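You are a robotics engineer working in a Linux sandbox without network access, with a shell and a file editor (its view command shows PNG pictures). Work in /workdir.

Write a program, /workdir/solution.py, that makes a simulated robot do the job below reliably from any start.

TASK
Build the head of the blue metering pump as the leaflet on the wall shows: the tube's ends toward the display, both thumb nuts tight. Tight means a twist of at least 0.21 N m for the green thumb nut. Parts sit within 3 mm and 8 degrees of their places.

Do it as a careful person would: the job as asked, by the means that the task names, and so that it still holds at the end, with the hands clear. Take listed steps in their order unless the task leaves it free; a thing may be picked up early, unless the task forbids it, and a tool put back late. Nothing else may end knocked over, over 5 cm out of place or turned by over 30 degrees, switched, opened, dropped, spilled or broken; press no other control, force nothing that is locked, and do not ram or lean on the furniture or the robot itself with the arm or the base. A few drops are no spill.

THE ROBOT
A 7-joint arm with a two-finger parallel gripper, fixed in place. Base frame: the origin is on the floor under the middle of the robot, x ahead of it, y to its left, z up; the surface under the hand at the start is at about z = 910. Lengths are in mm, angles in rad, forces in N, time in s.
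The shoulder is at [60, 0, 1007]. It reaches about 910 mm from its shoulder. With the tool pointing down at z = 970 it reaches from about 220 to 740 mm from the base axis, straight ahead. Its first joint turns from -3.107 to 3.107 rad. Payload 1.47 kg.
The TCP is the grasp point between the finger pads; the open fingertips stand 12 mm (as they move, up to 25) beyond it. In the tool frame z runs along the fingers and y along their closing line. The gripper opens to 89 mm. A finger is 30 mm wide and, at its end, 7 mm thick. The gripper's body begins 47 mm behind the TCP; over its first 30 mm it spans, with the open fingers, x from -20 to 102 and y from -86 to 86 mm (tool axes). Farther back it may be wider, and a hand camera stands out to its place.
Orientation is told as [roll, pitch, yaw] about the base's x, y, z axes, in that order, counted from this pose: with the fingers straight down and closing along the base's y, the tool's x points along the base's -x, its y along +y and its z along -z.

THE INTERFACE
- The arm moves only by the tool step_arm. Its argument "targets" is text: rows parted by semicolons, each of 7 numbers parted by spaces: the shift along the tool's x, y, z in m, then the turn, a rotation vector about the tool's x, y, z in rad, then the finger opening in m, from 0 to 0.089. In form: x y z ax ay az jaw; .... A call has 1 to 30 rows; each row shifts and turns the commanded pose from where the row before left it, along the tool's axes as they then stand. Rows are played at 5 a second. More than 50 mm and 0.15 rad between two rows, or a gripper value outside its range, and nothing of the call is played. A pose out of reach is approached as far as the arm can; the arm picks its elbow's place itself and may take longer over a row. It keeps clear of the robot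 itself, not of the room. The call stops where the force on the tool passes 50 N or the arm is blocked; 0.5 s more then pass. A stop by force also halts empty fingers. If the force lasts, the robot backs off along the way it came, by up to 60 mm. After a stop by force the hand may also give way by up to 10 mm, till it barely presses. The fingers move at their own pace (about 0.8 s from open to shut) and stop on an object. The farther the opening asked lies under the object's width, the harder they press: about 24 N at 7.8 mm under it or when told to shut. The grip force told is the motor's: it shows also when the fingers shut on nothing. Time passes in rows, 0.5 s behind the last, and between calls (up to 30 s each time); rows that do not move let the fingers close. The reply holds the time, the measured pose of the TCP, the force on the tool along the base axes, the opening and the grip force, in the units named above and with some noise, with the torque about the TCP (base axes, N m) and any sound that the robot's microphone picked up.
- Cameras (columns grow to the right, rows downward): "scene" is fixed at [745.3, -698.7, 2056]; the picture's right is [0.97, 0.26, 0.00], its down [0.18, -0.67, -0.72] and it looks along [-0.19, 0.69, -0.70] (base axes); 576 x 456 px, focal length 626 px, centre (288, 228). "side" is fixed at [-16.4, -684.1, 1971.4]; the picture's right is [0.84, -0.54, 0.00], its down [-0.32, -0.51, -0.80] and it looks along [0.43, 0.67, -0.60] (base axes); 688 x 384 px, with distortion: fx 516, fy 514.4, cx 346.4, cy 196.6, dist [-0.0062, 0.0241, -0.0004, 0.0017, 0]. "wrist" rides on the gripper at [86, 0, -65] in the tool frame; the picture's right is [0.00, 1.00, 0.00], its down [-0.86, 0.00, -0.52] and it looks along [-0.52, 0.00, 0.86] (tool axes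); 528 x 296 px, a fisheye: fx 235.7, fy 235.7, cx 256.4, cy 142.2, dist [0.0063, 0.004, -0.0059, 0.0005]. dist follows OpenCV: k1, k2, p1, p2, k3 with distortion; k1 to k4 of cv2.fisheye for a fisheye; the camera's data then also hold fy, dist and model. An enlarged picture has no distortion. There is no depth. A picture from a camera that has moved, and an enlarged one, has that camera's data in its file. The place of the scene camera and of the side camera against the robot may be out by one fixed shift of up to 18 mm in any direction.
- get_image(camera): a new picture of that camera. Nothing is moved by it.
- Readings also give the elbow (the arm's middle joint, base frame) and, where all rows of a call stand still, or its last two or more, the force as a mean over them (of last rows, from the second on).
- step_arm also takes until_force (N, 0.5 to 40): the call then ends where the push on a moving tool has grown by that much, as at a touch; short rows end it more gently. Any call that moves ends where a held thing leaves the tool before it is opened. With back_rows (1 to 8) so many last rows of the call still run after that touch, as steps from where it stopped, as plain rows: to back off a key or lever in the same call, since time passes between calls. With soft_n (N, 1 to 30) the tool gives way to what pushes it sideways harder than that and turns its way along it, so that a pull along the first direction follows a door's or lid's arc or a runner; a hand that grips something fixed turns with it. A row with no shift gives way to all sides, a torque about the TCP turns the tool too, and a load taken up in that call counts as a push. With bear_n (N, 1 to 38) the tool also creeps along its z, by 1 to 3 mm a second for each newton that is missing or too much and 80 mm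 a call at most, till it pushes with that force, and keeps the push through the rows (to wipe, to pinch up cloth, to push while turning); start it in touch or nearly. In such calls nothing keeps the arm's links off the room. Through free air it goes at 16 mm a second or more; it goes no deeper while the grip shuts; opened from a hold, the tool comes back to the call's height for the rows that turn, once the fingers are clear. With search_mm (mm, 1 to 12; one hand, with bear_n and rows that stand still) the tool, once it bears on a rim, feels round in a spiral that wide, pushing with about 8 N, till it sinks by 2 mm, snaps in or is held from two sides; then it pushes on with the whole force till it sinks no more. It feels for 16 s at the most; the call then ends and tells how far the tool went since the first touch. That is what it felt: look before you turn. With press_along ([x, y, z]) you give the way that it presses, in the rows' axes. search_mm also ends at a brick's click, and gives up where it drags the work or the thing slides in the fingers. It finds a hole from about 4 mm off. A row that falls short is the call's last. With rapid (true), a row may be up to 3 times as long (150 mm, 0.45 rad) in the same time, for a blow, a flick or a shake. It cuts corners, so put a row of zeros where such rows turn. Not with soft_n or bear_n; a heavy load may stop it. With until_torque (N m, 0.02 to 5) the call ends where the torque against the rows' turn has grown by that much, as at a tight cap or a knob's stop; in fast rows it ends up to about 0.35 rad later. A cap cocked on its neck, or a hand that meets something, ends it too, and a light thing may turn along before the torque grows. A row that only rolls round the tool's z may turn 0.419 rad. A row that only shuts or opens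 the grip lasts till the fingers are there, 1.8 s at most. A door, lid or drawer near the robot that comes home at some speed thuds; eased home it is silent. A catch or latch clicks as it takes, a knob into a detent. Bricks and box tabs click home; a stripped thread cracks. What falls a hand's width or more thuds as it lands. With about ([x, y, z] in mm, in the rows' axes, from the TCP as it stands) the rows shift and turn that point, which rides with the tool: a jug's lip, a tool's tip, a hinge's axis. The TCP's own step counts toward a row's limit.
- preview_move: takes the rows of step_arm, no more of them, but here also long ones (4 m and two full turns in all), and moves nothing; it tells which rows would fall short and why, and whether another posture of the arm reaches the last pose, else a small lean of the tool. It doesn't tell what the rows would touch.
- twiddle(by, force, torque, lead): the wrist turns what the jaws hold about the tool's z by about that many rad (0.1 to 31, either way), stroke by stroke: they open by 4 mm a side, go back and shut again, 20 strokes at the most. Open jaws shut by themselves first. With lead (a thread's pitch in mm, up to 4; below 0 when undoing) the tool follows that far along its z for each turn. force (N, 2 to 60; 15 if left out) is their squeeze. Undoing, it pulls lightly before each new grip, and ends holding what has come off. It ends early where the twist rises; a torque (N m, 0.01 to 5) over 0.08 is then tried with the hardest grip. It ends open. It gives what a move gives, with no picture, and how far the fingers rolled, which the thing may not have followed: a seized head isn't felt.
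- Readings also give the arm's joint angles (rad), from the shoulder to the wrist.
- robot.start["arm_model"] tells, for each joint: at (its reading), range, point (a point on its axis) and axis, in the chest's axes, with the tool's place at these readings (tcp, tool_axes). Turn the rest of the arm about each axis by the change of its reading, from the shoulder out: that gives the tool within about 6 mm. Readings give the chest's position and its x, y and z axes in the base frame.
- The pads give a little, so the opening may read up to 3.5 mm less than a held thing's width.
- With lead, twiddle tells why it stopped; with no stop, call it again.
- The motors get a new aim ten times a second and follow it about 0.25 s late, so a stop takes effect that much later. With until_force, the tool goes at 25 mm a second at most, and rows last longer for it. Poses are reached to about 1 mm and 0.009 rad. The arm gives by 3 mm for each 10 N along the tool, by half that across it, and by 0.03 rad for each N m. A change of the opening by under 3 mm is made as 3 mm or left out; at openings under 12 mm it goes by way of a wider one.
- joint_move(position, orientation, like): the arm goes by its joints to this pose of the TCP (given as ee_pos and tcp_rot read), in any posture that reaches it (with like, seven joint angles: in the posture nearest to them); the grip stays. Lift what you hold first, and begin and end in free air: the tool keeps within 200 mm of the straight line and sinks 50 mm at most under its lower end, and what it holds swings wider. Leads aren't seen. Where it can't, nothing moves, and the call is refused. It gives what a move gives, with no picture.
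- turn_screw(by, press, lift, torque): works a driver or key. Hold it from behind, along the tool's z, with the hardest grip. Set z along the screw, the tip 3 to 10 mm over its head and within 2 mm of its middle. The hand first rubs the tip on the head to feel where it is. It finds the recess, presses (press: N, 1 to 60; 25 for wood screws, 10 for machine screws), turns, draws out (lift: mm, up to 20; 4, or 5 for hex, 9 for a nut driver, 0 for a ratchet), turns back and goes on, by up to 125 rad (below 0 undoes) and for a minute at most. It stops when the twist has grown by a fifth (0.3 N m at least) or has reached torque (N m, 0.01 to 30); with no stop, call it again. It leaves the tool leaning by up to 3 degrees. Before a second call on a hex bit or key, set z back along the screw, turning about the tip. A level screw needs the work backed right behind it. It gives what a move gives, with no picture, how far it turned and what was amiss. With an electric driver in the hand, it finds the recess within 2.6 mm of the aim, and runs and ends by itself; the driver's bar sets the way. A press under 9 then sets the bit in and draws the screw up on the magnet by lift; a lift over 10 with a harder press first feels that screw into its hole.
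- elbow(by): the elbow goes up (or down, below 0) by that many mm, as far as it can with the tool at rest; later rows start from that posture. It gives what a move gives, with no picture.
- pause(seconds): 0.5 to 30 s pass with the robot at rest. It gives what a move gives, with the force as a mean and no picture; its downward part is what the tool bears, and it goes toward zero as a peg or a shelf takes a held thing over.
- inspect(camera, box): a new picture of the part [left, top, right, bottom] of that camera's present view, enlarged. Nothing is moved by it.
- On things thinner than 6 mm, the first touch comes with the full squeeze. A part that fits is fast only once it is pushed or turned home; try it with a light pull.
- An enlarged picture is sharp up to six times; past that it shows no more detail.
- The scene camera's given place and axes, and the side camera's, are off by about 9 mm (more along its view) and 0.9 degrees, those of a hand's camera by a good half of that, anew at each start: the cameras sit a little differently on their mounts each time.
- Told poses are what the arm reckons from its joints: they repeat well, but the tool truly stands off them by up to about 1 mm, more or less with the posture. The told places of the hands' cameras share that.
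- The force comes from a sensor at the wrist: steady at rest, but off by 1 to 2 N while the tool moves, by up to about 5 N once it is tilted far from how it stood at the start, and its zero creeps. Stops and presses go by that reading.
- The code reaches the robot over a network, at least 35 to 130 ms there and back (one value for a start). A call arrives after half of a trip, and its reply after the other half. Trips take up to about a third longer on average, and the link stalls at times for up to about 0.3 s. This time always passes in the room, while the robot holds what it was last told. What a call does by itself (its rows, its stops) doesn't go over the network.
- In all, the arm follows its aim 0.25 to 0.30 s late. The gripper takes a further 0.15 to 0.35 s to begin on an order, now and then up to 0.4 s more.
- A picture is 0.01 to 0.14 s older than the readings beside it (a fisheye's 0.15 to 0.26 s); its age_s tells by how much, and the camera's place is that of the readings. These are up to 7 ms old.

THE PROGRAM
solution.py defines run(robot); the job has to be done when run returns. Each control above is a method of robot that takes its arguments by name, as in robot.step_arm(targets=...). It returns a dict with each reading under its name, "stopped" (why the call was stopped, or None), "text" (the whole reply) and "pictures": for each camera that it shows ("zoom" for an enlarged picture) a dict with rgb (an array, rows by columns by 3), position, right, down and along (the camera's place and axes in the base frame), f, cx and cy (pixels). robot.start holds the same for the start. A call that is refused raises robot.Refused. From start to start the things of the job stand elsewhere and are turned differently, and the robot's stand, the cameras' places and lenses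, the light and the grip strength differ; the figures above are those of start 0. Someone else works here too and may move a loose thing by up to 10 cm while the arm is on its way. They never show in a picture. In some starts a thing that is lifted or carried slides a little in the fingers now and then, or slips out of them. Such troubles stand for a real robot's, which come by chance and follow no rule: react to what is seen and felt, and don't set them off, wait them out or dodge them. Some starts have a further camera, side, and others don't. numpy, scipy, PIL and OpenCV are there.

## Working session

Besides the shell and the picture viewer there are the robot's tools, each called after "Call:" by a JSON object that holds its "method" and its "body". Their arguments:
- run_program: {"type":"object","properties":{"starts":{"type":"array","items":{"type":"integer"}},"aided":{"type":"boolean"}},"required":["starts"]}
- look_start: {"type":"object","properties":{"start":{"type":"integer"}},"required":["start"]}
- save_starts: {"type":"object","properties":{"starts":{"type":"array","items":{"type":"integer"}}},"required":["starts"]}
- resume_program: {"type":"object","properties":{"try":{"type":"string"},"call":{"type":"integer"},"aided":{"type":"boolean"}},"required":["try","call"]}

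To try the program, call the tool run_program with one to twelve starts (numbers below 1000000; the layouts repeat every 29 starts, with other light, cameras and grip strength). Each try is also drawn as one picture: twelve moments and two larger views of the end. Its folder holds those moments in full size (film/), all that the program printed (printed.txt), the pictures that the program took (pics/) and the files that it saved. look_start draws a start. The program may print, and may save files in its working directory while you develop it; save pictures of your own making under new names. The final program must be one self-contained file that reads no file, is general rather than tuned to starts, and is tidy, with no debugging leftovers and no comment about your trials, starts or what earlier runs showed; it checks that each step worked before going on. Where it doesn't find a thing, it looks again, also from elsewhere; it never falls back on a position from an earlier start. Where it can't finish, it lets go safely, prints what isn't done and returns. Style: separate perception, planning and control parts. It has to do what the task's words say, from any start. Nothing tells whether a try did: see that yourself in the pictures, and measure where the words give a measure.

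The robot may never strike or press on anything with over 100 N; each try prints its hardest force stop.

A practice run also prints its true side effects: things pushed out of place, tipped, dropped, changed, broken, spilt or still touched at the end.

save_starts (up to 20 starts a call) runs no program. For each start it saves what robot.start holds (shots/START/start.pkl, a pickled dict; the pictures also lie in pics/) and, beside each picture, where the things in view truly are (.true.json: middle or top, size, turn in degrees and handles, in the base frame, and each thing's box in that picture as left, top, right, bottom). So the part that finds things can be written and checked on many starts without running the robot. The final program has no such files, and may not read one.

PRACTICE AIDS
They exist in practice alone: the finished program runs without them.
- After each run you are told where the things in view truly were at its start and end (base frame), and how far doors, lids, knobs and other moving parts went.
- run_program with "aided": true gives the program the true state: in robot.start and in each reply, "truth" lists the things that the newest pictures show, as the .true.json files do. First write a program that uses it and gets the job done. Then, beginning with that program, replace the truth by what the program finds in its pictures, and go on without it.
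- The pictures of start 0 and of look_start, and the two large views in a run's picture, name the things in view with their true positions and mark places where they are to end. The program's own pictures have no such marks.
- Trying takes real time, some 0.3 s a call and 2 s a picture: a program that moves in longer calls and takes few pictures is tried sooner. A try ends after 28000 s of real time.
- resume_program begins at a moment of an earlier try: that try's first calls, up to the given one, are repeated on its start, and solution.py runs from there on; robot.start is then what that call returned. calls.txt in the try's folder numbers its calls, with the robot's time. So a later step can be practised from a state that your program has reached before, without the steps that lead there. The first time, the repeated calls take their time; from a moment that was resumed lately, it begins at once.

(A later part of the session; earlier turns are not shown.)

```bash
cd /workdir; cat src/00_head.py src/10_geometry.py src/20_robot_model.py src/30_parts.py
```

```text
"""Builds the head of the metering pump: rotor, four rollers, cassette, cover, two thumb nuts.

Lengths are in mm, angles in rad. Poses are 4 x 4 matrices in the base frame. The hand frame is
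the tool frame turned over: z runs up the wrist, y along the closing line, the camera sits at -x.
"""
import re
from copy import copy
from dataclasses import dataclass, replace
from itertools import product

import cv2
import numpy as np
from scipy import ndimage
from scipy.spatial.transform import Rotation

PI = np.pi
PATIENCE = 9                # setbacks in a row after which a step is given up


class Setback(Exception):
    """A step did not work; looking again and repeating it may help."""


# ==================================================================================================
# Geometry
# ==================================================================================================

def frame(position=(0, 0, 0), yaw=0.0, lean=0.0, roll=0.0):
    """The pose that is turned by yaw about z, rolled about its own x and leant about its own y."""
    pose = np.eye(4)
    pose[:3, :3] = Rotation.from_euler("ZXY", [yaw, roll, lean]).as_matrix()
    pose[:3, 3] = position
    return pose


def nudge(change):
    """The pose given by a shift and a rotation vector."""
    pose = frame(change[:3])
    pose[:3, :3] = Rotation.from_rotvec(change[3:6]).as_matrix()
    return pose


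def change_of(pose):
    return np.r_[pose[:3, 3], Rotation.from_matrix(pose[:3, :3]).as_rotvec()]


def yaw_of(pose):
    return np.arctan2(-pose[0, 1], pose[1, 1])


def slant_of(pose):
    """Its lean and its roll."""
    return np.array([np.arctan2(-pose[2, 0], pose[2, 2]), np.arcsin(np.clip(pose[2, 1], -1, 1))])


def raised(pose, height):
    return frame((0, 0, height)) @ pose


def apply(pose, points):
    return np.asarray(points) @ pose[:3, :3].T + pose[:3, 3]


def inverse(pose):
    return np.linalg.inv(pose)


def wrap(angle, period=2 * PI):
    return (angle + period / 2) % period - period / 2


def gap(a, b):
    """Level distance between two poses."""
    return np.linalg.norm(a[:2, 3] - b[:2, 3])


def distance(a, b):
    """How far apart two poses are, with a turn counted by the way it makes 60 mm off its axis."""
    return np.linalg.norm(change_of(inverse(a) @ b) * (1, 1, 1, 60, 60, 60))


def box_distance(points, boxes):
    """Distance from each point to the nearest box (lower corner, upper corner); < 0 inside."""
    nearest = np.full(len(points), np.inf)
    for low, high in boxes:
        out = np.maximum(low - points, points - high)
        away = np.linalg.norm(np.maximum(out, 0), axis=1) + np.minimum(out.max(axis=1), 0)
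        nearest = np.minimum(nearest, away)
    return nearest


def screened(eye, points, boxes):
    """Which points are hidden from the eye by one of the boxes."""
    hidden = np.zeros(len(points), bool)
    sight = points - eye + 1e-9
    for low, high in boxes:
        a, b = (low - eye) / sight, (high - eye) / sight
        enter, leave = np.minimum(a, b).max(axis=1), np.maximum(a, b).min(axis=1)
        hidden |= (enter < leave) & (enter < 1) & (leave > 0)
    return hidden


def pierces(eye, points, radius, bottom, top):
    """Which lines of sight through the points pass through a drum about the z axis."""
    sight = points - eye + 1e-9
    ends = (np.array([bottom, top]) - eye[2]) / sight[:, 2:]
    nearest = -(sight[:, :2] @ eye[:2]) / (sight[:, :2] ** 2).sum(axis=1)
    nearest = np.clip(nearest, ends.min(axis=1), ends.max(axis=1))
    return np.linalg.norm(eye[:2] + nearest[:, None] * sight[:, :2], axis=1) < radius


# ==================================================================================================
# The robot's build
# ==================================================================================================

TOOL_IN_HAND = np.diag([-1.0, 1.0, -1.0, 1.0])
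SHOULDER = np.array([60.0, 0.0, 1007.0])
UPPER_ARM, FOREARM, FOREARM_KINK = 297.7, 351.2, 0.22
ARM_SPAN = 642.0            # shoulder to wrist centre, with the elbow not quite straight
WRIST_LENGTH, WRIST_OFFSET = 246.8, 76.0
FULL_OPENING = 89.0
CAMERA = (-86.0, 0.0, 65.0)
PALM = np.array([(-42, -52, 42), (38, 52, 150)])
LEANS = np.linspace(-0.55, 0.75, 14)    # within these the hand's body stays off the bench
SKIM = 1.5                  # how closely the fingertips may come to a surface


def finger_reach(opening):
    """How far the fingertips stand beyond the TCP."""
    return np.interp(opening, [19, 28, 40, 56, 70, 89], [25.3, 25.2, 24.3, 22, 19, 12.5])


def tip_height(hand, opening):
    """Height of the fingertips' lowest corner."""
    outer = opening / 2 + 7
    corners = list(product((-15, 15), (-outer, outer), [-finger_reach(opening)]))
    return apply(hand, corners)[:, 2].min()


def finger_boxes(opening):
    half, tip = opening / 2, -finger_reach(opening)
    boxes = []
    for depth, outer, low, high in ((16, half + 8, tip, tip + 11),
                                    (16, half + 16, tip + 11, tip + 42),
                                    (18, half + 37, tip + 42, tip + 62),
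                                    (18, 57 + 0.36 * opening, tip + 62, 75)):
        boxes += [[(-depth, half, low), (depth, outer, high)],
                  [(-depth, -outer, low), (depth, -half, high)]]
    return np.array(boxes)


def hand_boxes(opening):
    """Fingers, body, motor, camera and wrist, in the hand frame."""
    return np.concatenate([finger_boxes(opening), [PALM,
                                                   [(30, -18, 75), (58, 18, 128)],
                                                   [(-112, -16, 47), (-38, 16, 130)],
                                                   [(-50, -50, 150), (50, 50, 290)]]])


def azimuth(position):
    return np.arctan2(position[1] - SHOULDER[1], position[0] - SHOULDER[0])


def outward(position):
    return np.array([np.cos(azimuth(position)), np.sin(azimuth(position)), 0.0])


def stretch(hand):
    """The way from the shoulder to the wrist's centre."""
    up, out = hand[:3, 2], outward(hand[:3, 3])
    across = out - up * (out @ up)
    across /= np.linalg.norm(across)
    return hand[:3, 3] + WRIST_LENGTH * up - WRIST_OFFSET * across - SHOULDER


def headroom(hand):
    """How far this pose of the hand can be raised within the arm's reach; < 0 if out of reach."""
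    x, y, z = stretch(hand)
    return np.sqrt(max(ARM_SPAN ** 2 - x ** 2 - y ** 2, 0.0)) - z


def within_reach(hand):
    """The pose, drawn toward the robot if it lies beyond the arm's reach."""
    for _ in range(60):
        if headroom(hand) >= 5:
            break
        hand = frame(-5 * outward(hand[:3, 3])) @ hand
    return hand


def wrist_bend(hand):
    """The sine of the angle by which the hand points down from the forearm, with the elbow up."""
    way = stretch(hand)
    span = np.clip(np.linalg.norm(way), 100, ARM_SPAN)
    corner = np.arccos((span ** 2 + FOREARM ** 2 - UPPER_ARM ** 2) / (2 * span * FOREARM))
    dip = corner + FOREARM_KINK - np.arctan2(way[2], np.hypot(way[0], way[1]))
    return frame(yaw=np.arctan2(way[1], way[0]), lean=dip)[:3, 2] @ hand[:3, 2]


def winding(hand):
    """The hand's yaw against the arm's plane; the last joint is in mid range where this is 0."""
    return wrap(yaw_of(hand) - azimuth(hand[:3, 3]) - PI)


# ==================================================================================================
# The pump and its parts
# ==================================================================================================
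# A part's frame is at the middle of its underside. The pump's frame is at the middle of its top
# plate, with the display toward -x. An outline is an array of rows (point, tangent, tone): the
# tone, a weighting of red, green and blue, is higher to the left of the tangent, seen from above.

EITHER, LIGHT = (0, 0, 0), (0.33, 0.33, 0.33)
RED, GREEN, BLUE = (1, -0.5, -0.3), (-0.55, 1, -0.45), (0, 0, 1)
YELLOW, STEEL = (1, 0, -1), (1, 0, -0.4)


def arc(x, y, z, radius, count, tone, start=0.0, end=2 * PI):
    angles = start + (end - start) * (np.arange(count) + 0.5) / count
    way = np.sign(end - start)
    return np.array([[x + radius * np.cos(a), y + radius * np.sin(a), z,
                      -way * np.sin(a), way * np.cos(a), 0, *tone] for a in angles])


def hole(x, y, z, radius, count, tone):
    return arc(x, y, z, radius, count, tone, 2 * PI, 0.0)


def lines(corners, z, spacing, tone):
    rows = []
    for a, b in zip(np.array(corners, float), np.array(corners[1:], float)):
        length = np.linalg.norm(b - a)
        for share in np.linspace(0.1, 0.9, max(int(length / spacing), 2)):
            rows.append([*(a + share * (b - a)), z, *(b - a) / length, 0, *tone])
    return np.array(rows)


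def rectangle(x, y):
    return [(-x, -y), (x, -y), (x, y), (-x, y), (-x, -y)]


def placed(outline, pose):
    tangents = outline[:, 3:6] @ pose[:3, :3].T
    return np.hstack([apply(pose, outline[:, :3]), tangents, outline[:, 6:]])


def flat(*pieces):
    """The outline of a part that is known by its top face, the same for every eye."""
    outline = np.vstack(pieces)
    return lambda eye: outline


def turned(drums, bevel, bore, tone, bore_tone):
    """The outline of a bored stack of drums (radius, bottom, top), for an eye in its frame.

    The bevel tells how far inside the sides and the ends their rims show.
    """
    rims = np.array(drums) + (-bevel[0], bevel[1], -bevel[1])

    def outline(eye):
        near, away = np.arctan2(eye[1], eye[0]), np.hypot(eye[0], eye[1])
        pieces = []
        for (radius, bottom, top), (rim, *ends) in zip(drums, rims):
            pieces += [arc(0, 0, z, rim, int(16 + 2.6 * radius), tone) for z in ends]
            if away - radius > 0.15 * abs(eye[2]):
                pieces += [[radius * np.cos(a), radius * np.sin(a), z, 0, 0, 1, *tone]
                           for a in near + np.arccos(radius / away) * np.array([-1, 1])
                           for z in np.arange(bottom + 2, top - 1, 2.0)]
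        rows = np.vstack(pieces)
        for core in rims + (-0.02, 0.02, -0.02):
            rows = rows[~pierces(eye, rows[:, :3], *core)]
        height = drums[-1][2]
        leftward = np.cross(eye - rows[:, :3], rows[:, 3:6])
        inward = [0, 0, height / 2] - rows[:, :3]
        rows[:, 3:6] *= np.sign((leftward * inward).sum(axis=1, keepdims=True))
        if eye[2] - height > 0.3 * away:
            return np.vstack([rows, hole(0, 0, height - 0.25, bore, 20, bore_tone)])
        if -eye[2] > 0.3 * away:
            return np.vstack([rows, arc(0, 0, 0.25, bore, 20, bore_tone)])
        return rows
    return outline


def rested(drums, tilt):
    """The pose of a stack of drums that rests at this tilt with its middle over the origin."""
    lowest = min(z * np.cos(tilt) - radius * abs(np.sin(tilt))
                 for radius, *ends in drums for z in ends)
    return frame((-drums[-1][2] / 2 * np.sin(tilt), 0, -lowest), 0, tilt)


def extrude(tops, floor=0.0):
    """Points that fill the columns from the given points down to the floor."""
    tops = np.reshape(tops, (-1, 3))
    drops = np.arange(0, tops[:, 2].max(initial=floor) - floor + 8, 8)
    points = np.vstack([tops - (0, 0, drop) for drop in drops])
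    return np.maximum(points[points[:, 2] > floor - 6], (-np.inf, -np.inf, floor))


def grip_on(x, y, yaw, lean, width, tip):
    """The hand with its pads round (x, y) and the lowest corner of its fingertips at height tip."""
    tips = frame((x, y, tip + 15 * abs(np.sin(lean))), yaw, lean)
    return tips @ frame((0, 0, finger_reach(width)))


def grips_round(width, tip, leans):
    """Grips across a round part from every side, with penalties for leaning and for going aside."""
    return [(frame(yaw=yaw) @ grip_on(aside, 0, 0, lean, width, max(tip - 8 * lean, SKIM)),
             25 * lean + 0.7 * abs(aside))
            for yaw, lean, aside in product(np.arange(24) * PI / 12, leans, (0, -8, 8))]


def cassette_grips():
    """Grips across either end block; one that leans inward keeps back from the arc."""
    return [(grip_on((62.5 + max(-20 * lean, 0)) * side, -5, (facing > 0) * PI,
                     -lean * side * facing, 34, 12 - 10 * abs(lean)),
             25 * abs(lean) + 8 * (facing != side) + 5 * (lean < 0))
            for side, facing, lean in product((-1, 1), (-1, 1), (-0.3, -0.15, 0, 0.15, 0.3, 0.45))]


def cover_grips():
    """Grips across its width. It is so thin that the hand may also roll, to reach farther."""
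    depths = [(-3, 0), (SKIM, 0), (-5.5, -0.2), (-5.5, 0.2)]
    return [(frame((0, 0, 3), roll=roll) @ grip_on(x, 0, yaw, lean, 56, tip - 3 - 15 * abs(lean)),
             25 * abs(lean) + 0.25 * abs(x) + 2 * abs(tip + 3) + 50 * abs(roll))
            for x, yaw, lean, (tip, roll) in product(range(-48, 49, 12), (0, PI),
                                                     np.linspace(-0.3, 0.6, 7), depths)]


@dataclass(eq=False)
class Kind:
    name: str
    outline: callable       # gives it for an eye in the part's frame
    size: tuple             # of its footprint, long side first
    shows: callable         # tells from (light, red, green, blue) of the bench map where it may lie
    width: float            # between the pads
    grips: list             # (hand pose in the part's frame, penalty)
    turns: int              # how many turns about z leave it the same; 0 if it is round
    entry: float            # height over the plate of the shaft, pin or studs that take it
    floor: float            # height over the plate of what lies under the fingers at its seat
    lies: tuple = (np.eye(4),)      # the poses in which it may lie over a spot of the bench
    drums: tuple = ()       # of a small round part, which may topple
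    thread: float = 0.0     # how far over its seat it comes to bear on a thread
    extras: tuple = ()      # points of its body beyond the outline
    boxes: tuple = ()       # that hold its body, where one box round it would be too coarse

    def __post_init__(self):
        top = self.outline(np.array([0, 0, 1e3]))[:, :3]
        self.height = np.ceil(top[:, 2].max())
        self.radius = np.linalg.norm(top[:, :2], axis=1).max()
        self.solid = extrude(np.vstack([top, *self.extras]))
        self.boxes = np.array(self.boxes or [(self.solid.min(axis=0) * (1, 1, 0), top.max(axis=0))])


BENCH_HEIGHT = 910.0        # roughly; the pump's plate tells it exactly
PLATE_HEIGHT = 68.0         # over the bench
HOUSING = (62.5, 75.0)
HOUSING_BOX = np.array([[(-61, -73.5, -PLATE_HEIGHT), (61, 73.5, -3)]])
STUDS, STUD_HEIGHT, SHAFT_HEIGHT = (-53.0, 53.0), 54.0, 16.0
PINS = [(22 * np.cos(k * PI / 2), 22 * np.sin(k * PI / 2)) for k in range(4)]
PLATE = lines(rectangle(55.7, 68.7), -0.35, 4.0, STEEL)
PUMP_SOLID = np.vstack([extrude(lines(rectangle(*HOUSING), 0, 5, EITHER)[:, :3], -PLATE_HEIGHT),
                        *[extrude(arc(0, y, STUD_HEIGHT, 3, 6, EITHER)[:, :3]) for y in STUDS],
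                        extrude(arc(0, 0, SHAFT_HEIGHT, 7, 10, EITHER)[:, :3]),
                        [(x, y, 0) for x, y in product(range(-60, 61, 15), range(-75, 76, 15))]])
BLOCK = [(39.5, 0), (39.5, -22), (64, -22), (64, 12), (47, 12)]
ROLLER_DRUMS, NUT_DRUMS = [(9.55, 0, 18)], [(8, 0, 6), (14.25, 6, 16)]

ROTOR = Kind(
    "rotor", flat(arc(0, 0, 10, 27, 60, YELLOW), lines(rectangle(5.4, 5.4)[::-1], 10, 1.5, YELLOW),
                  *[arc(x, y, 28, 1.85, 10, BLUE) for x, y in PINS]),
    (54, 54), lambda light, red, green, blue: (green > 0.98) & (blue < 0.75) & (red > 1.15),
    width=54, grips=grips_round(54, SKIM, (0, 0.12)), turns=4, entry=SHAFT_HEIGHT, floor=0)
ROLLER = Kind(
    "roller", turned(ROLLER_DRUMS, (0.3, 0.1), 3.35, EITHER, LIGHT),
    (19, 19), lambda light, red, green, blue: (light > 1.55) & (abs(red - blue) < 0.25),
    width=19, grips=grips_round(19, 8, (0, 0.15, 0.3)), turns=0, entry=28, floor=28,
    lies=[frame(), *[frame(yaw=yaw) @ rested(ROLLER_DRUMS, PI / 2) for yaw in (0, PI / 2)]],
    drums=ROLLER_DRUMS)
CASSETTE = Kind(
    "cassette", flat(arc(0, 0, 30, 48, 24, RED, 0.35, PI - 0.35),
                     arc(0, 0, 30, 39.5, 24, RED, PI, 0),
                     lines(BLOCK, 30, 3.5, RED),
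                     lines([(-x, y) for x, y in BLOCK[::-1]], 30, 3.5, RED),
                     *[hole(x, 0, 30, 3.6, 14, RED) for x in STUDS]),
    (128, 70), lambda light, red, green, blue: (red > 1.25) & (green < 0.93),
    width=34, grips=cassette_grips(), turns=1, entry=STUD_HEIGHT, floor=0,
    extras=[(x, y, 24) for x, y in product((-36, 36), (-30, -38, -46))],
    boxes=[((-64, -22, 0), (-32, 12, 30)), ((32, -22, 0), (64, 12, 30)),
           ((-47, 12, 0), (47, 30, 30)), ((-37, 30, 0), (37, 48, 30)),
           ((-40, -46, 14), (-32, -22, 24)), ((32, -46, 14), (40, -22, 24))])
COVER = Kind(
    "cover", flat(lines(rectangle(64, 28), 6, 3.0, EITHER),
                  *[hole(x, 0, 6, 3.6, 10, EITHER) for x in STUDS]),
    (128, 56), lambda light, red, green, blue: (light > 1.3) & (red < 0.985) & (blue < 1.15),
    width=56, grips=cover_grips(), turns=2, entry=STUD_HEIGHT, floor=30,
    lies=(frame((0, 0, 18)), frame()))
NUT = Kind(
    "thumb nut", turned(NUT_DRUMS, (0.2, 0.4), 3.35, GREEN, GREEN),
    (28, 14), lambda light, red, green, blue: (green > 1.17) & (red < 0.9),
    width=28, grips=grips_round(28, 4, (0, 0.15, 0.3, 0.45)), turns=0, entry=STUD_HEIGHT, floor=36,
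    lies=[rested(NUT_DRUMS, tilt) for tilt in (0, PI / 4, PI / 2, PI)], drums=NUT_DRUMS, thread=6.5)
KINDS = (ROTOR, ROLLER, CASSETTE, COVER, NUT)


@dataclass(eq=False)
class Part:
    kind: Kind
    pose: np.ndarray
    level: float = 0.0      # for a loose part: the height of the bench or face that it lies on
    askew: bool = False     # whether it has come to rest on other things, at any height and slant

    @property
    def middle(self):
        return apply(self.pose, (0, 0, self.kind.height / 2))

    @property
    def tilt(self):
        return np.arccos(np.clip(self.pose[2, 2], -1, 1))

    @property
    def toppled(self):
        return self.tilt > 0.1 and not self.askew

    @property
    def turns(self):
        """How many turns about the vertical leave it looking alike as it lies; 0 if all do."""
        if np.sin(self.tilt) < 0.3:
            return self.kind.turns
        return 4 if len(self.kind.drums) == 1 else 1

    @property
    def spot(self):
        """The pose on its level over which it lies."""
        x, y, _ = self.middle if self.kind.drums else self.pose[:3, 3]
        return frame((x, y, self.level), yaw_of(self.pose))

    @property
    def solid(self):
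        return apply(self.pose, self.kind.solid)

    def distance_to(self, point):
        return box_distance(apply(inverse(self.pose), [point]), self.kind.boxes)[0]

    def moved(self, motion):
        return replace(self, pose=motion @ self.pose)

    def outline(self, eye):
        return placed(self.kind.outline(apply(inverse(self.pose), eye)), self.pose)


# The leaflet's steps, each with its seat: a roller's in the rotor's frame, the rest in the pump's.
# The cassette's arc goes to the back, which brings the tube's ends toward the display.
STEPS = [Part(ROTOR, frame()),
         *[Part(ROLLER, frame((x, y, 10))) for x, y in PINS],
         Part(CASSETTE, frame(yaw=-PI / 2)),
         Part(COVER, frame((0, 0, 30), PI / 2)),
         *[Part(NUT, frame((0, y, 36))) for y in STUDS]]
THREAD_PITCH = 1.0
TIGHT, TIGHTENING = 0.21, 0.3       # N m: the least that counts, and what is aimed for


def missing(kind, parts):
    """Whether the steps take more of this kind than there are among the parts."""
    return sum(part.kind is kind for part in parts) < sum(step.kind is kind for step in STEPS)
```

```bash
cd /workdir; cat src/50_plan.py src/60_arm.py
```

```text
# ==================================================================================================
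# Planning
# ==================================================================================================

AMPLE = 15.0                # room beyond which more is of no use
SPREAD, RELEASE = 12.0, 8.0     # opening beyond a part's width, to take it and to let it go
HOVER = 14.0                # how high a part is brought over its shaft, pin or studs


def turn_between(start, start_winding, goal):
    """The change of yaw from one pose to another, the way round that the last joint allows."""
    return winding(goal) - start_winding + wrap(azimuth(goal[:3, 3]) - azimuth(start[:3, 3]))


def trace(start, start_winding, stations, step):
    """Closely spaced poses through the stations."""
    poses, wound = [], start_winding
    for goal in stations:
        shift = goal[:3, 3] - start[:3, 3]
        turn, tip = turn_between(start, wound, goal), slant_of(goal) - slant_of(start)
        count = np.ceil(max(np.linalg.norm(shift) / step, np.linalg.norm([turn, *tip]) / 0.12, 1))
        for share in np.arange(1, count + 1) / count:
            poses.append(frame(start[:3, 3] + share * shift, yaw_of(start) + share * turn,
                               *slant_of(start) + share * tip))
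        start, wound = goal, winding(goal)
    return poses


def facing_out(position, lean, wound=0.0):
    """The hand at a position, with the camera on the side away from the robot unless wound."""
    return frame(position, azimuth(position) + PI + wound, lean)


def lookout_stations():
    """Poses from which the camera sweeps the whole bench."""
    return [facing_out(SHOULDER + apply(frame(yaw=bearing), (320, 0, 240)), 0.7)
            for bearing in (0.0, 0.7, -0.7)]


def survey_stations(pump, attempt):
    """Poses high over the bench from which the camera sees all round the pump, from many sides."""
    out = outward(pump)
    left = np.cross((0, 0, 1), out)
    middle = pump + (0, 0, 260) + apply(frame(yaw=2.4 * attempt), (min(10 * attempt, 25), 0, 0))
    return [within_reach(facing_out(middle + ahead * out + aside * left, lean))
            for ahead, aside, lean in ((-200, 0, 0.65), (-230, -20, 0.2), (-190, -170, 0.25),
                                       (-60, -200, 0.4), (-50, -130, 0.9), (20, 0, 0.8),
                                       (-50, 130, 0.9), (-70, 130, 0.35), (-200, 140, 0.4))]


def calibration_stations(pump):
    return [within_reach(facing_out(pump + [0, 0, 145] - 25 * outward(pump), 0.0, wound))
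            for wound in (-1.9, 0.0, 1.9)]


def clearance(pose, boxes, points):
    """How far boxes that ride with a pose stay off the points; AMPLE at most."""
    points = apply(inverse(pose), points)
    near = ((points > boxes.min(axis=(0, 1)) - AMPLE) & (points < boxes.max(axis=(0, 1)) + AMPLE))
    return box_distance(points[near.all(axis=1)], boxes).min(initial=AMPLE)


def merit(hand, opening, points, lift=35.0):
    """The room round the hand in this pose, less what is awkward about it and lifting from it."""
    wound, spare = abs(winding(hand)), headroom(hand) - lift
    twisted = wound + 100 * max(wound - 2.7, 0)
    strained = 0.2 * max(55 - spare, 0) + 2 * max(-spare, 0)
    folded = 0.3 * max(300 - np.linalg.norm(stretch(hand)), 0)
    straight = 80 * max(0.45 - wrist_bend(hand), 0)
    room = clearance(hand, hand_boxes(opening), points)
    return room - 2 * max(4 - room, 0) - twisted - strained - folded - straight


def rate_grips(scene, part, grips, tried):
    """For each (grip, penalty): its merit for taking this part, which should stay in view.

    Grips that are like the poses already tried in vain count for less.
    """
    kind, level = part.kind, part.level
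    points, body = scene.obstacles(level, but=part), apply(inverse(scene.pump), part.solid[::5])
    ratings = []
    for grip, penalty in grips:
        hand = part.pose @ grip
        hidden = screened(apply(inverse(scene.pump) @ hand, CAMERA), body, HOUSING_BOX).mean()
        sunk = max(level + SKIM - 0.8 - tip_height(hand, kind.width), 0)
        repeated = sum(max(1 - distance(hand, pose) / 60, 0) for pose in tried)
        penalty += 12 * hidden + 100 * sunk + 20 * repeated
        ratings.append(merit(hand, kind.width + SPREAD, points) - penalty)
    return np.array(ratings)


def plan_transfer(scene, part, seat, tried):
    """The best grip on a loose part, and the turn of its seat (pump's frame) that goes with it."""
    kind = part.kind
    points = scene.obstacles(scene.pump[2, 3] + kind.floor, but=part)
    count = kind.turns or 12
    seats = [seat @ frame(yaw=2 * PI * k / count) for k in range(count)]
    ratings, lift = rate_grips(scene, part, kind.grips, tried), kind.entry + HOVER - seat[2, 3]

    def rating(index, seat):
        start, goal = (pose @ kind.grips[index][0] for pose in (part.pose, scene.pump @ seat))
        return (ratings[index] + merit(goal, kind.width + RELEASE, points, lift)
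                - 2 * abs(turn_between(start, winding(start), goal)))

    likely = np.argsort(-ratings)[:400 // count]
    index, seat = max(product(likely, seats), key=lambda plan: rating(*plan))
    return kind.grips[index][0], seat


def next_tilts(part):
    """The tilts that take a toppled part a quarter turn at most toward standing."""
    if part.tilt > 0.75 * PI:
        return [PI / 2]
    return [0, PI] if len(part.kind.drums) == 1 else [0]


def handlings(part, goals):
    """Ways to take a round part as it lies and to set it down at one of these tilts.

    Each is a grip, a penalty and the hand's pose over the spot where it lets go. The part turns
    as the hand changes its lean; what is left of the turn, it does itself as it settles.
    """
    kind = part.kind
    _, bottom, top = kind.drums[-1]
    band = [(0, 0, z) for z in np.arange(bottom + 0.5, top)]
    spins = [0] if part.turns else np.arange(12) * PI / 6
    ways = []
    for goal, facing, lean, aside in product(goals, (-1, 1), LEANS, range(-12, 13, 2)):
        hand = grip_on(aside, 0, (facing < 0) * PI, lean, kind.width, SKIM)
        held = inverse(hand) @ rested(kind.drums, part.tilt)
        x, _, z = apply(held, band).T
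        hold = ((np.abs(x) < 14) & (z > 0.5 - finger_reach(kind.width))).sum()
        wanted = lean + facing * (goal - part.tilt)
        left = wanted - np.clip(wanted, LEANS[0], LEANS[-1])
        if hold >= 4 and abs(left) < 0.35:
            landing = rested(kind.drums, goal - facing * left) @ inverse(held)
            drop = max(SKIM - tip_height(landing, kind.width), 0)
            penalty = drop + 20 * abs(left) + 1.5 * max(11 - hold, 0) + 3 * abs(lean - 0.1)
            ways += [(frame(yaw=spin) @ inverse(held), penalty, raised(landing, drop))
                     for spin in spins]
    return sorted(ways, key=lambda way: way[1])


def plan_righting(scene, part, tried):
    """A grip on a toppled part, and the hand's pose for setting it down a step nearer upright.

    Where there is no room for the grip that turns it, it is only carried to where there is.
    """
    def best(ways):
        ratings = rate_grips(scene, part, [way[:2] for way in ways], tried)
        return ratings.max() + ways[0][1], ways[ratings.argmax()]

    turnings = handlings(part, next_tilts(part))
    rating, (grip, _, landing) = best(turnings)
    hands = [landing]
    if rating < 0:
        _, (grip, _, landing) = best(handlings(part, [part.tilt]))
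        hands = [landing, rested(part.kind.drums, part.tilt) @ turnings[0][0]]

    points, opening = scene.obstacles(scene.bench, but=part), part.kind.width + SPREAD
    spots = [frame(place, yaw) for place in (*scene.clearings, part.spot[:3, 3])
             for yaw in np.arange(12) * PI / 6]
    spot = max(spots, key=lambda spot: min(merit(spot @ hand, opening, points) for hand in hands)
               - 0.01 * gap(spot, part.pose))
    return grip, spot @ landing


def backed_off(hand, height):
    """The hand drawn up in the plane of its pads, which so pass what lies between them."""
    closing = hand[:3, 1]
    return frame(height * ((0, 0, 1) - closing[2] * closing)) @ hand


def climb(hand, level):
    """Stations from a pose to a level over it: straight up, then inward where the reach ends."""
    top = within_reach(raised(hand, max(level - hand[2, 3], 0)))
    return [raised(hand, np.clip(headroom(hand) - 5, 0, top[2, 3] - hand[2, 3])), top]


def approaches(scene, start, goal):
    """Stations from which a held part, already turned, may cover the last stretch to its goal.

    Onto the pump it comes from the front or the back, which is the short way and between the studs.
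    """
    ways = [((start - goal)[:3, 3] * min(120 / (gap(start, goal) + 1e-6), 1), 25)]
    if gap(goal, scene.pump) < 80 < gap(start, scene.pump):
        ways += [(side * 120 * scene.pump[:3, 0], 0) for side in (-1, 1)]
    return [([frame(way) @ goal, goal], penalty) for way, penalty in ways]


def plan_route(scene, start, start_winding, goal, opening, held):
    """Stations up, across and down to the goal, and the least room along them.

    A held part is carried no higher than the things on the way ask, so that it cannot fall far.
    """
    things, boxes = scene.things(), hand_boxes(opening)
    everything = np.vstack([things, scene.walls])

    def room(hand):
        free = clearance(hand, boxes, everything)
        return min(free, clearance(hand @ held.pose, held.kind.boxes, things)) if held else free

    def lowest_free(hand):
        top = min(hand[2, 3] + headroom(hand) - 5, scene.bench + 290)
        enough = max(room(goal) - 1, 6) if held and gap(hand, goal) < 80 else AMPLE
        best = (-np.inf, None)
        for height in np.arange(min(floor, top), top + 1, 10):
            free = room(raised(hand, height - hand[2, 3]))
            if free > best[0] + 1:
                best = (free, height)
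            if free >= enough:
                break
        return best[1]

    def arched(stations, inward):
        path = [start, *trace(start, start_winding, stations, 20)]
        bulge = inward * np.sin(np.linspace(0, PI, len(path)))
        path = [frame(-by * outward(hand[:3, 3])) @ hand for by, hand in zip(bulge, path)]
        needed = ndimage.maximum_filter1d([lowest_free(hand) for hand in path], 3)
        needed[[0, -1]] = np.maximum(needed[[0, -1]], (start[2, 3], goal[2, 3]))
        heights = np.minimum(np.maximum.accumulate(needed),
                             np.maximum.accumulate(needed[::-1])[::-1])
        return [raised(hand, min(height - hand[2, 3], headroom(hand) - 3))
                for hand, height in zip(path, heights)]

    floor = goal[2, 3] - (goal[2, 3] - scene.bench - (68 if held else 165)) // 10 * 10
    routes = []
    for inward in (0, 60, 120, 180):
        for stations, penalty in approaches(scene, start, goal) if held else [([goal], 0)]:
            path = arched(stations, inward)
            free = min(room(hand) for hand in path)
            lack = max(min(room(path[0]), room(path[-1]), 12) - 2 - free, 0)
            cost = 30 * lack + penalty + max(hand[2, 3] for hand in path) + len(path)
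            routes.append((cost, lack, [*path, goal], free))
        _, lack, route, free = min(routes, key=lambda entry: entry[0])
        if not lack:
            break
    return route, free


def pinched(part, grip):
    """Where a part (hand frame) comes to sit once the pads have centred and squared it."""
    pose = inverse(grip)
    pose[[0, 2], 3] += apply(part.pose, grip[:3, 3])[[0, 2]]
    return Part(part.kind, pose)


# ==================================================================================================
# Control
# ==================================================================================================

FELL_SHORT = "the arm fell short"


def numbers(values):
    return " ".join(f"{value:.6f}" for value in values)


class Arm:
    """Moves the hand, works the fingers and takes pictures."""

    def __init__(self, robot):
        self.robot = robot
        self.reading = robot.start
        self.jaw = min(self.width, FULL_OPENING)
        self.aim = self.pose
        self.mount = np.eye(4)
        self.lens = self.picture()

    @property
    def pose(self):
        pose = frame(self.reading["ee_pos"])
        pose[:3, :3] = Rotation.from_euler("xyz", self.reading["tcp_rot"]).as_matrix()
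        return pose

    @property
    def width(self):
        return self.reading["width"]

    @property
    def winding(self):
        """The present winding, with the last joint telling which way round the hand is turned."""
        told = -self.reading["joint angles"][6]
        return told + wrap(winding(self.pose) - told)

    def call(self, control, **arguments):
        try:
            return getattr(self.robot, control)(**arguments)
        except self.robot.Refused as refusal:
            self.aim = self.pose
            raise Setback(f"the robot refused {control}: {refusal}") from refusal

    def follow(self, poses, **options):
        """Runs through closely spaced poses; returns why the robot stopped early, if it did.

        The joints stick a little, so the commanded pose is reckoned by averaging the readings.
        """
        for first in range(0, len(poses), 30):
            rows = []
            for pose in poses[first:first + 30]:
                step = change_of(TOOL_IN_HAND @ inverse(self.aim) @ pose @ TOOL_IN_HAND)
                rows.append(numbers([*step[:3] / 1000, *step[3:], self.jaw / 1000]))
                self.aim = pose
            self.reading = self.call("step_arm", targets="; ".join(rows), **options)
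            error = change_of(inverse(self.aim) @ self.pose)
            short = np.linalg.norm(error[:3]) > 6 or np.linalg.norm(error[3:]) > 0.06
            if self.reading["stopped"] or short:
                self.aim = self.pose
                return self.reading["stopped"] or FELL_SHORT
        self.aim = self.aim @ nudge(0.35 * error)
        return None

    def move(self, *stations, step=40.0, **options):
        """Goes through the stations in straight lines and comes to rest."""
        poses = trace(self.aim, self.winding, stations, step)
        stop = self.follow(poses + poses[-1:] * 2, **options)
        if stop is FELL_SHORT and self.raise_elbow():
            reached = np.argmin([distance(self.aim, pose) for pose in poses])
            poses = trace(self.aim, self.winding, poses[reached:], step)
            stop = self.follow(poses + poses[-1:] * 2, **options)
        return stop

    def raise_elbow(self):
        """Brings the elbow back up if the hand's turns have swung it out; tells if they had."""
        swung = abs(np.cross(outward(self.aim[:3, 3]), self.reading["elbow"] - SHOULDER)[2]) > 60
        if swung:
            self.reading = self.call("elbow", by=200)
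            self.aim = self.pose
        return swung

    def grip(self, opening):
        self.jaw = float(np.clip(opening, 0, FULL_OPENING))
        self.follow([self.aim])

    def feel_for_hole(self):
        """Works the held part into its hole, then eases off what still strains it sideways."""
        self.follow([self.aim] * 2, bear_n=6, search_mm=3)
        self.follow([self.aim] * 4, soft_n=1.5)
        self.aim = self.pose

    def screw_down(self, torque):
        """Turns the nut between the fingers a few times round; returns the twist that it met."""
        opening = self.jaw
        self.reading = self.call("twiddle", by=25, lead=THREAD_PITCH, torque=torque)
        self.aim, stop = self.pose, self.reading["stopped"] or ""
        self.grip(opening)
        told = re.search(r"about ([\d.]+) N m", stop)
        return float(told[1]) if told else torque * ("rose to the torque" in stop)

    def picture(self, camera="wrist"):
        picture = self.call("get_image", camera=camera)["pictures"][camera]
        if camera != "wrist":
            return View(picture)
        return View(picture, self.mount, self.pose, self.width)

    def close_up(self, point, radius):
        """An enlarged wrist picture of the ball of this radius round the point."""
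        local = apply(inverse(self.pose @ self.lens.in_hand @ self.mount), [point])
        half = np.clip(self.lens.focal * radius / np.linalg.norm(local), 44, 146)
        size = np.array(self.lens.rgb.shape[1::-1])
        middle = np.clip(self.lens.pixels(local)[0], half, size - half)
        box = [int(round(value)) for value in (*(middle - half), *(middle + half))]
        picture = self.call("inspect", camera="wrist", box=box)["pictures"]["zoom"]
        return View(picture, self.mount, self.pose, self.width)
```

```bash
cd /workdir; cat src/70_job.py
```

```text
# ==================================================================================================
# The job
# ==================================================================================================

class Assembler:
    """Carries out the leaflet's steps, checking each one and looking afresh after a setback."""

    def __init__(self, robot):
        self.arm = Arm(robot)
        self.scene = None
        self.overview = []      # the close views of the pump from the last survey, while they hold
        self.fitted = []        # parts at their seats, in the pump's frame
        self.held = None        # the part in the fingers, in the hand frame
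        self.origin = None      # the hand's pose when it took that part
        self.tried = []         # the hand's poses for the grips tried during this step

    def build(self):
        """Goes through the steps until all are done or one of them has failed too often."""
        setbacks = 0
        while len(self.fitted) < len(STEPS) and setbacks < PATIENCE:
            step = STEPS[len(self.fitted)]
            try:
                if setbacks:
                    self.let_go()
                if setbacks or self.scene is None:
                    self.survey(setbacks)
                self.install(step)
                setbacks, self.tried = 0, []
            except (Setback, ValueError, cv2.error) as setback:     # also pictures that defy a fit
                print(f"{step.kind.name}: {setback}")
                setbacks += 1

    def leave(self):
        """Takes the hand clear of the work and reports how far that has come."""
        try:
            self.let_go()
        except Setback as setback:
            print(f"Could not put the part back: {setback}")
            self.arm.grip(FULL_OPENING)
        undone = [step.kind.name for step in STEPS[len(self.fitted):]]
        print(f"Not done: {', '.join(undone)}." if undone else "The pump head is built.")

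    # ---- moving about ----

    def holding(self):
        return abs(self.arm.width - self.held.kind.width) < 3.5

    def go(self, *stations, **options):
        stop = self.arm.move(*stations, **options)
        if self.held and not self.holding():
            raise Setback("it slipped out of the fingers")
        if stop:
            raise Setback("the hand was stopped on its way")

    def travel(self, goal):
        arm = self.arm
        route, room = plan_route(self.scene, arm.aim, arm.winding, goal, arm.width, self.held)
        if room < -2:
            raise Setback("there is no free way for the hand")
        self.go(*route, step=30.0, **({"until_force": 8} if room < 5 else {}))

    def set_down(self, hand):
        """Lets go of the held part with the hand in this pose, or where it touches just before."""
        self.travel(raised(hand, 25))
        self.arm.move(hand, step=3.0, until_force=4)
        self.arm.grip(self.held.kind.width + SPREAD)
        self.held = None

    def let_go(self):
        """Puts back what is held and draws the hand up."""
        if self.held and self.holding():
            self.set_down(self.origin)
        self.held = None
        self.arm.move(*climb(self.arm.aim, BENCH_HEIGHT + 300))

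    # ---- looking round ----

    def pump_spots(self):
        """Where the pump may be: where it just was, then going by one picture after another."""
        height = BENCH_HEIGHT + PLATE_HEIGHT
        if self.scene:
            yield self.scene.pump[:3, 3]
        yield from spot_pump(self.arm.picture("scene"), height)
        for station in lookout_stations():
            self.go(station)
            for camera in ("wrist", "scene"):
                yield from spot_pump(self.arm.picture(camera), height)

    def search_pump(self):
        for spot in self.pump_spots():
            self.go(within_reach(facing_out(spot + [0, 0, 260] - 130 * outward(spot), 0.6)))
            pump = find_plate(self.arm.close_up(spot, 200), spot, 110, self.fitted)
            if pump is not None:
                return pump
        raise Setback("the pump was not found")

    def survey(self, attempt):
        """Finds the pump, the parts and what is in the way; each attempt looks from elsewhere."""
        arm = self.arm
        arm.jaw = FULL_OPENING
        arm.raise_elbow()
        pump = self.search_pump()
        wide, close = [], []
        for station in survey_stations(pump[:3, 3], attempt):
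            self.go(station)
            wide.append(arm.picture())
            close.append(arm.close_up(pump[:3, 3], 110))
        for station in calibration_stations(pump[:3, 3]):
            self.go(station)
            close.append(arm.close_up(pump[:3, 3], 100))
        arm.mount, pump = calibrate(close, pump, self.fitted)
        for view in wide + close:
            view.mount = arm.mount
        self.scene = map_bench(wide, face_the_display(close, pump), self.fitted)
        self.overview = close

    def look_at(self, part, margin):
        view = self.arm.close_up(part.middle, part.kind.radius + margin)
        return view.behind(pump=self.scene.pump)

    def check_seat(self, seat, height):
        seated = find_seated([self.look_at(seat.moved(self.scene.pump), 20)], self.scene.pump,
                             seat, height)
        if seated is None:
            raise Setback("it is not seen at its seat")
        return seated

    # ---- one part ----

    def install(self, step):
        """Brings a part to its seat, unless the last survey shows that it is there already."""
        kind, overview, self.overview = step.kind, self.overview, []
        seat = step.moved(self.fitted[0].pose) if kind is ROLLER else step
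        sights = (find_seated(overview, self.scene.pump, seat, height)
                  for height in np.arange(0, kind.thread + 1, 3))
        seated = next(filter(None, sights), None)
        if seated is None:
            part = self.choose(seat, overview)
            grip, goal = self.reach_for(part, seat)
            self.grasp(part, grip)
            if part.toppled:
                self.set_down(goal)
                raise Setback("it had toppled, so it was turned first")
            self.insert(Part(kind, goal))
            seated = self.check_seat(seat, kind.thread)
        if kind.thread:
            self.tighten(seat)
            seated = self.check_seat(seat, 0)
        self.fitted.append(seated)

    def choose(self, seat, overview):
        """The loose part to take next; one that has dropped onto the pump comes first."""
        scene, kind = self.scene, seat.kind
        parts = [part for part in scene.loose if part.kind is kind]
        if overview and missing(kind, self.fitted + parts):
            stray = (find_stray(overview, scene.pump, self.fitted, seat) if kind.drums
                     else find_askew(overview, scene.pump, seat))
            if stray is not None:
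                scene.loose.append(stray)
                return stray
        if not parts:
            raise Setback("none was found")
        return min(parts, key=lambda part: (part.toppled, gap(part.pose, scene.pump)))

    def reach_for(self, part, seat):
        """Brings the open hand over a part and finds it again from there.

        Returns the grip and its goal: the seat's pose, or where to let go of a toppled part.
        """
        self.arm.grip(part.kind.width + SPREAD)
        self.arm.raise_elbow()
        tried = self.tried
        for _ in range(4):
            grip, goal = (plan_righting(self.scene, part, tried) if part.toppled
                          else plan_transfer(self.scene, part, seat.pose, tried))
            hand = part.pose @ grip
            self.tried = [*tried, hand]
            self.travel(backed_off(hand, min(part.kind.height + 30, headroom(hand) - 3)))
            found, agreement = find_again(self.look_at(part, 38), part)
            if agreement < 0.55:
                raise Setback("it is no longer where it lay")
            part.pose, part.askew = found.pose, found.askew
            if distance(hand, part.pose @ grip) < 6:
                return grip, goal
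        raise Setback("it does not lie still")

    def grasp(self, part, grip):
        """Goes down round a part, makes sure that it is between the fingers, and closes them."""
        arm, hand = self.arm, part.pose @ grip
        self.go(backed_off(hand, arm.aim[2, 3] - hand[2, 3] - 4))
        arm.move(hand, step=5.0, until_force=6)
        if arm.pose[2, 3] - hand[2, 3] > 2.5:
            raise Setback("the fingers met something beside it")
        found, agreement = refine([self.look_at(part, 15)], part, level_doubt(part, 1.5, 0.01))
        if agreement < 0.45:
            raise Setback("it is not between the fingers")
        arm.grip(part.kind.width - 10)
        self.origin = arm.pose
        self.held = pinched(found.moved(inverse(arm.pose)), grip)
        self.scene.loose.remove(part)
        if not self.holding():
            arm.grip(part.kind.width + SPREAD)
            self.held = None
            raise Setback("the fingers did not close on it")

    def line_up(self, seat):
        """Looks at the plate and at the held part; gives the hand's pose with that at its seat."""
        arm, scene = self.arm, self.scene
        parts = [self.held.moved(arm.pose), *[part.moved(scene.pump) for part in self.fitted]]
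        view = arm.close_up(apply(scene.pump, (0, 0, 10)), 105).behind(parts)
        pump, agreement = fit([view], PLATE, scene.pump, (2, 2, 0.3, 1e-3, 1e-3, 0.01))
        if agreement < 0.55:
            raise Setback("the pump is not where it was")
        scene.pump = pump
        self.held, agreement = find_in_hand(self.look_at(parts[0], 18), self.held)
        if agreement < 0.45:
            raise Setback("it is not seen in the fingers")
        return pump @ seat.pose @ inverse(self.held.pose)

    def insert(self, seat):
        """Puts the held part onto its shaft, pin or studs, and lets go of it there."""
        arm, kind = self.arm, seat.kind
        entry = kind.entry - seat.pose[2, 3]
        seated = self.scene.pump @ seat.pose @ inverse(self.held.pose)
        left = arm.aim[2, 3] - seated[2, 3]
        if left < entry and distance(arm.aim, raised(seated, left)) < 8:    # it dropped part way on
            arm.move(raised(seated, left), until_force=8)
        else:
            self.travel(raised(seated, entry + HOVER))
            seated = self.line_up(seat)
            for height in (7, 5, 3):
                self.go(raised(seated, entry + height))
        self.lower(seated)
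        arm.grip(kind.width + RELEASE)
        self.held = None
        self.go(*climb(arm.aim, seated[2, 3] - seat.pose[2, 3] + STUD_HEIGHT + 18))

    def lower(self, seated):
        """Slides the held part down toward this pose of the hand, as far as the fingers can go."""
        arm, kind = self.arm, self.held.kind
        short = max(self.scene.pump[2, 3] + kind.floor + 1.2 - tip_height(seated, kind.width), 0)
        end = max(short, kind.thread - 2)
        for _ in range(4):
            left = arm.aim[2, 3] - seated[2, 3]
            heights = [*np.arange(left - 1, max(left - 9, end), -1), *np.arange(left - 9, end, -4)]
            arm.follow([raised(arm.aim, height - left) for height in (*heights, end, end)],
                       until_force=5)
            if not self.holding():
                raise Setback("it slipped out of the fingers")
            if gap(arm.pose, seated) > 5:
                raise Setback("it has slid off beside its seat")
            if arm.pose[2, 3] - seated[2, 3] < max(short, kind.thread) + 2.5:
                return
            arm.feel_for_hole()
        raise Setback("it does not go on")

    def tighten(self, nut):
        """Screws a nut down in several goes; as the hand drifts, it is centred anew for each."""
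        arm = self.arm
        arm.grip(NUT.width + SPREAD)
        centre = apply(self.scene.pump @ nut.pose, (0, 0, 9.5 + finger_reach(NUT.width)))
        hand = facing_out(centre, 0.0)
        self.travel(within_reach(raised(hand, 35)))
        for _ in range(6):
            self.go(hand, step=5.0, until_force=6)
            if arm.screw_down(TIGHTENING) > 1.15 * TIGHT:
                self.go(within_reach(raised(arm.aim, 30)))
                return
        raise Setback("it does not come tight")


def run(robot):
    assembler = Assembler(robot)
    try:
        assembler.build()
    finally:
        assembler.leave()
```

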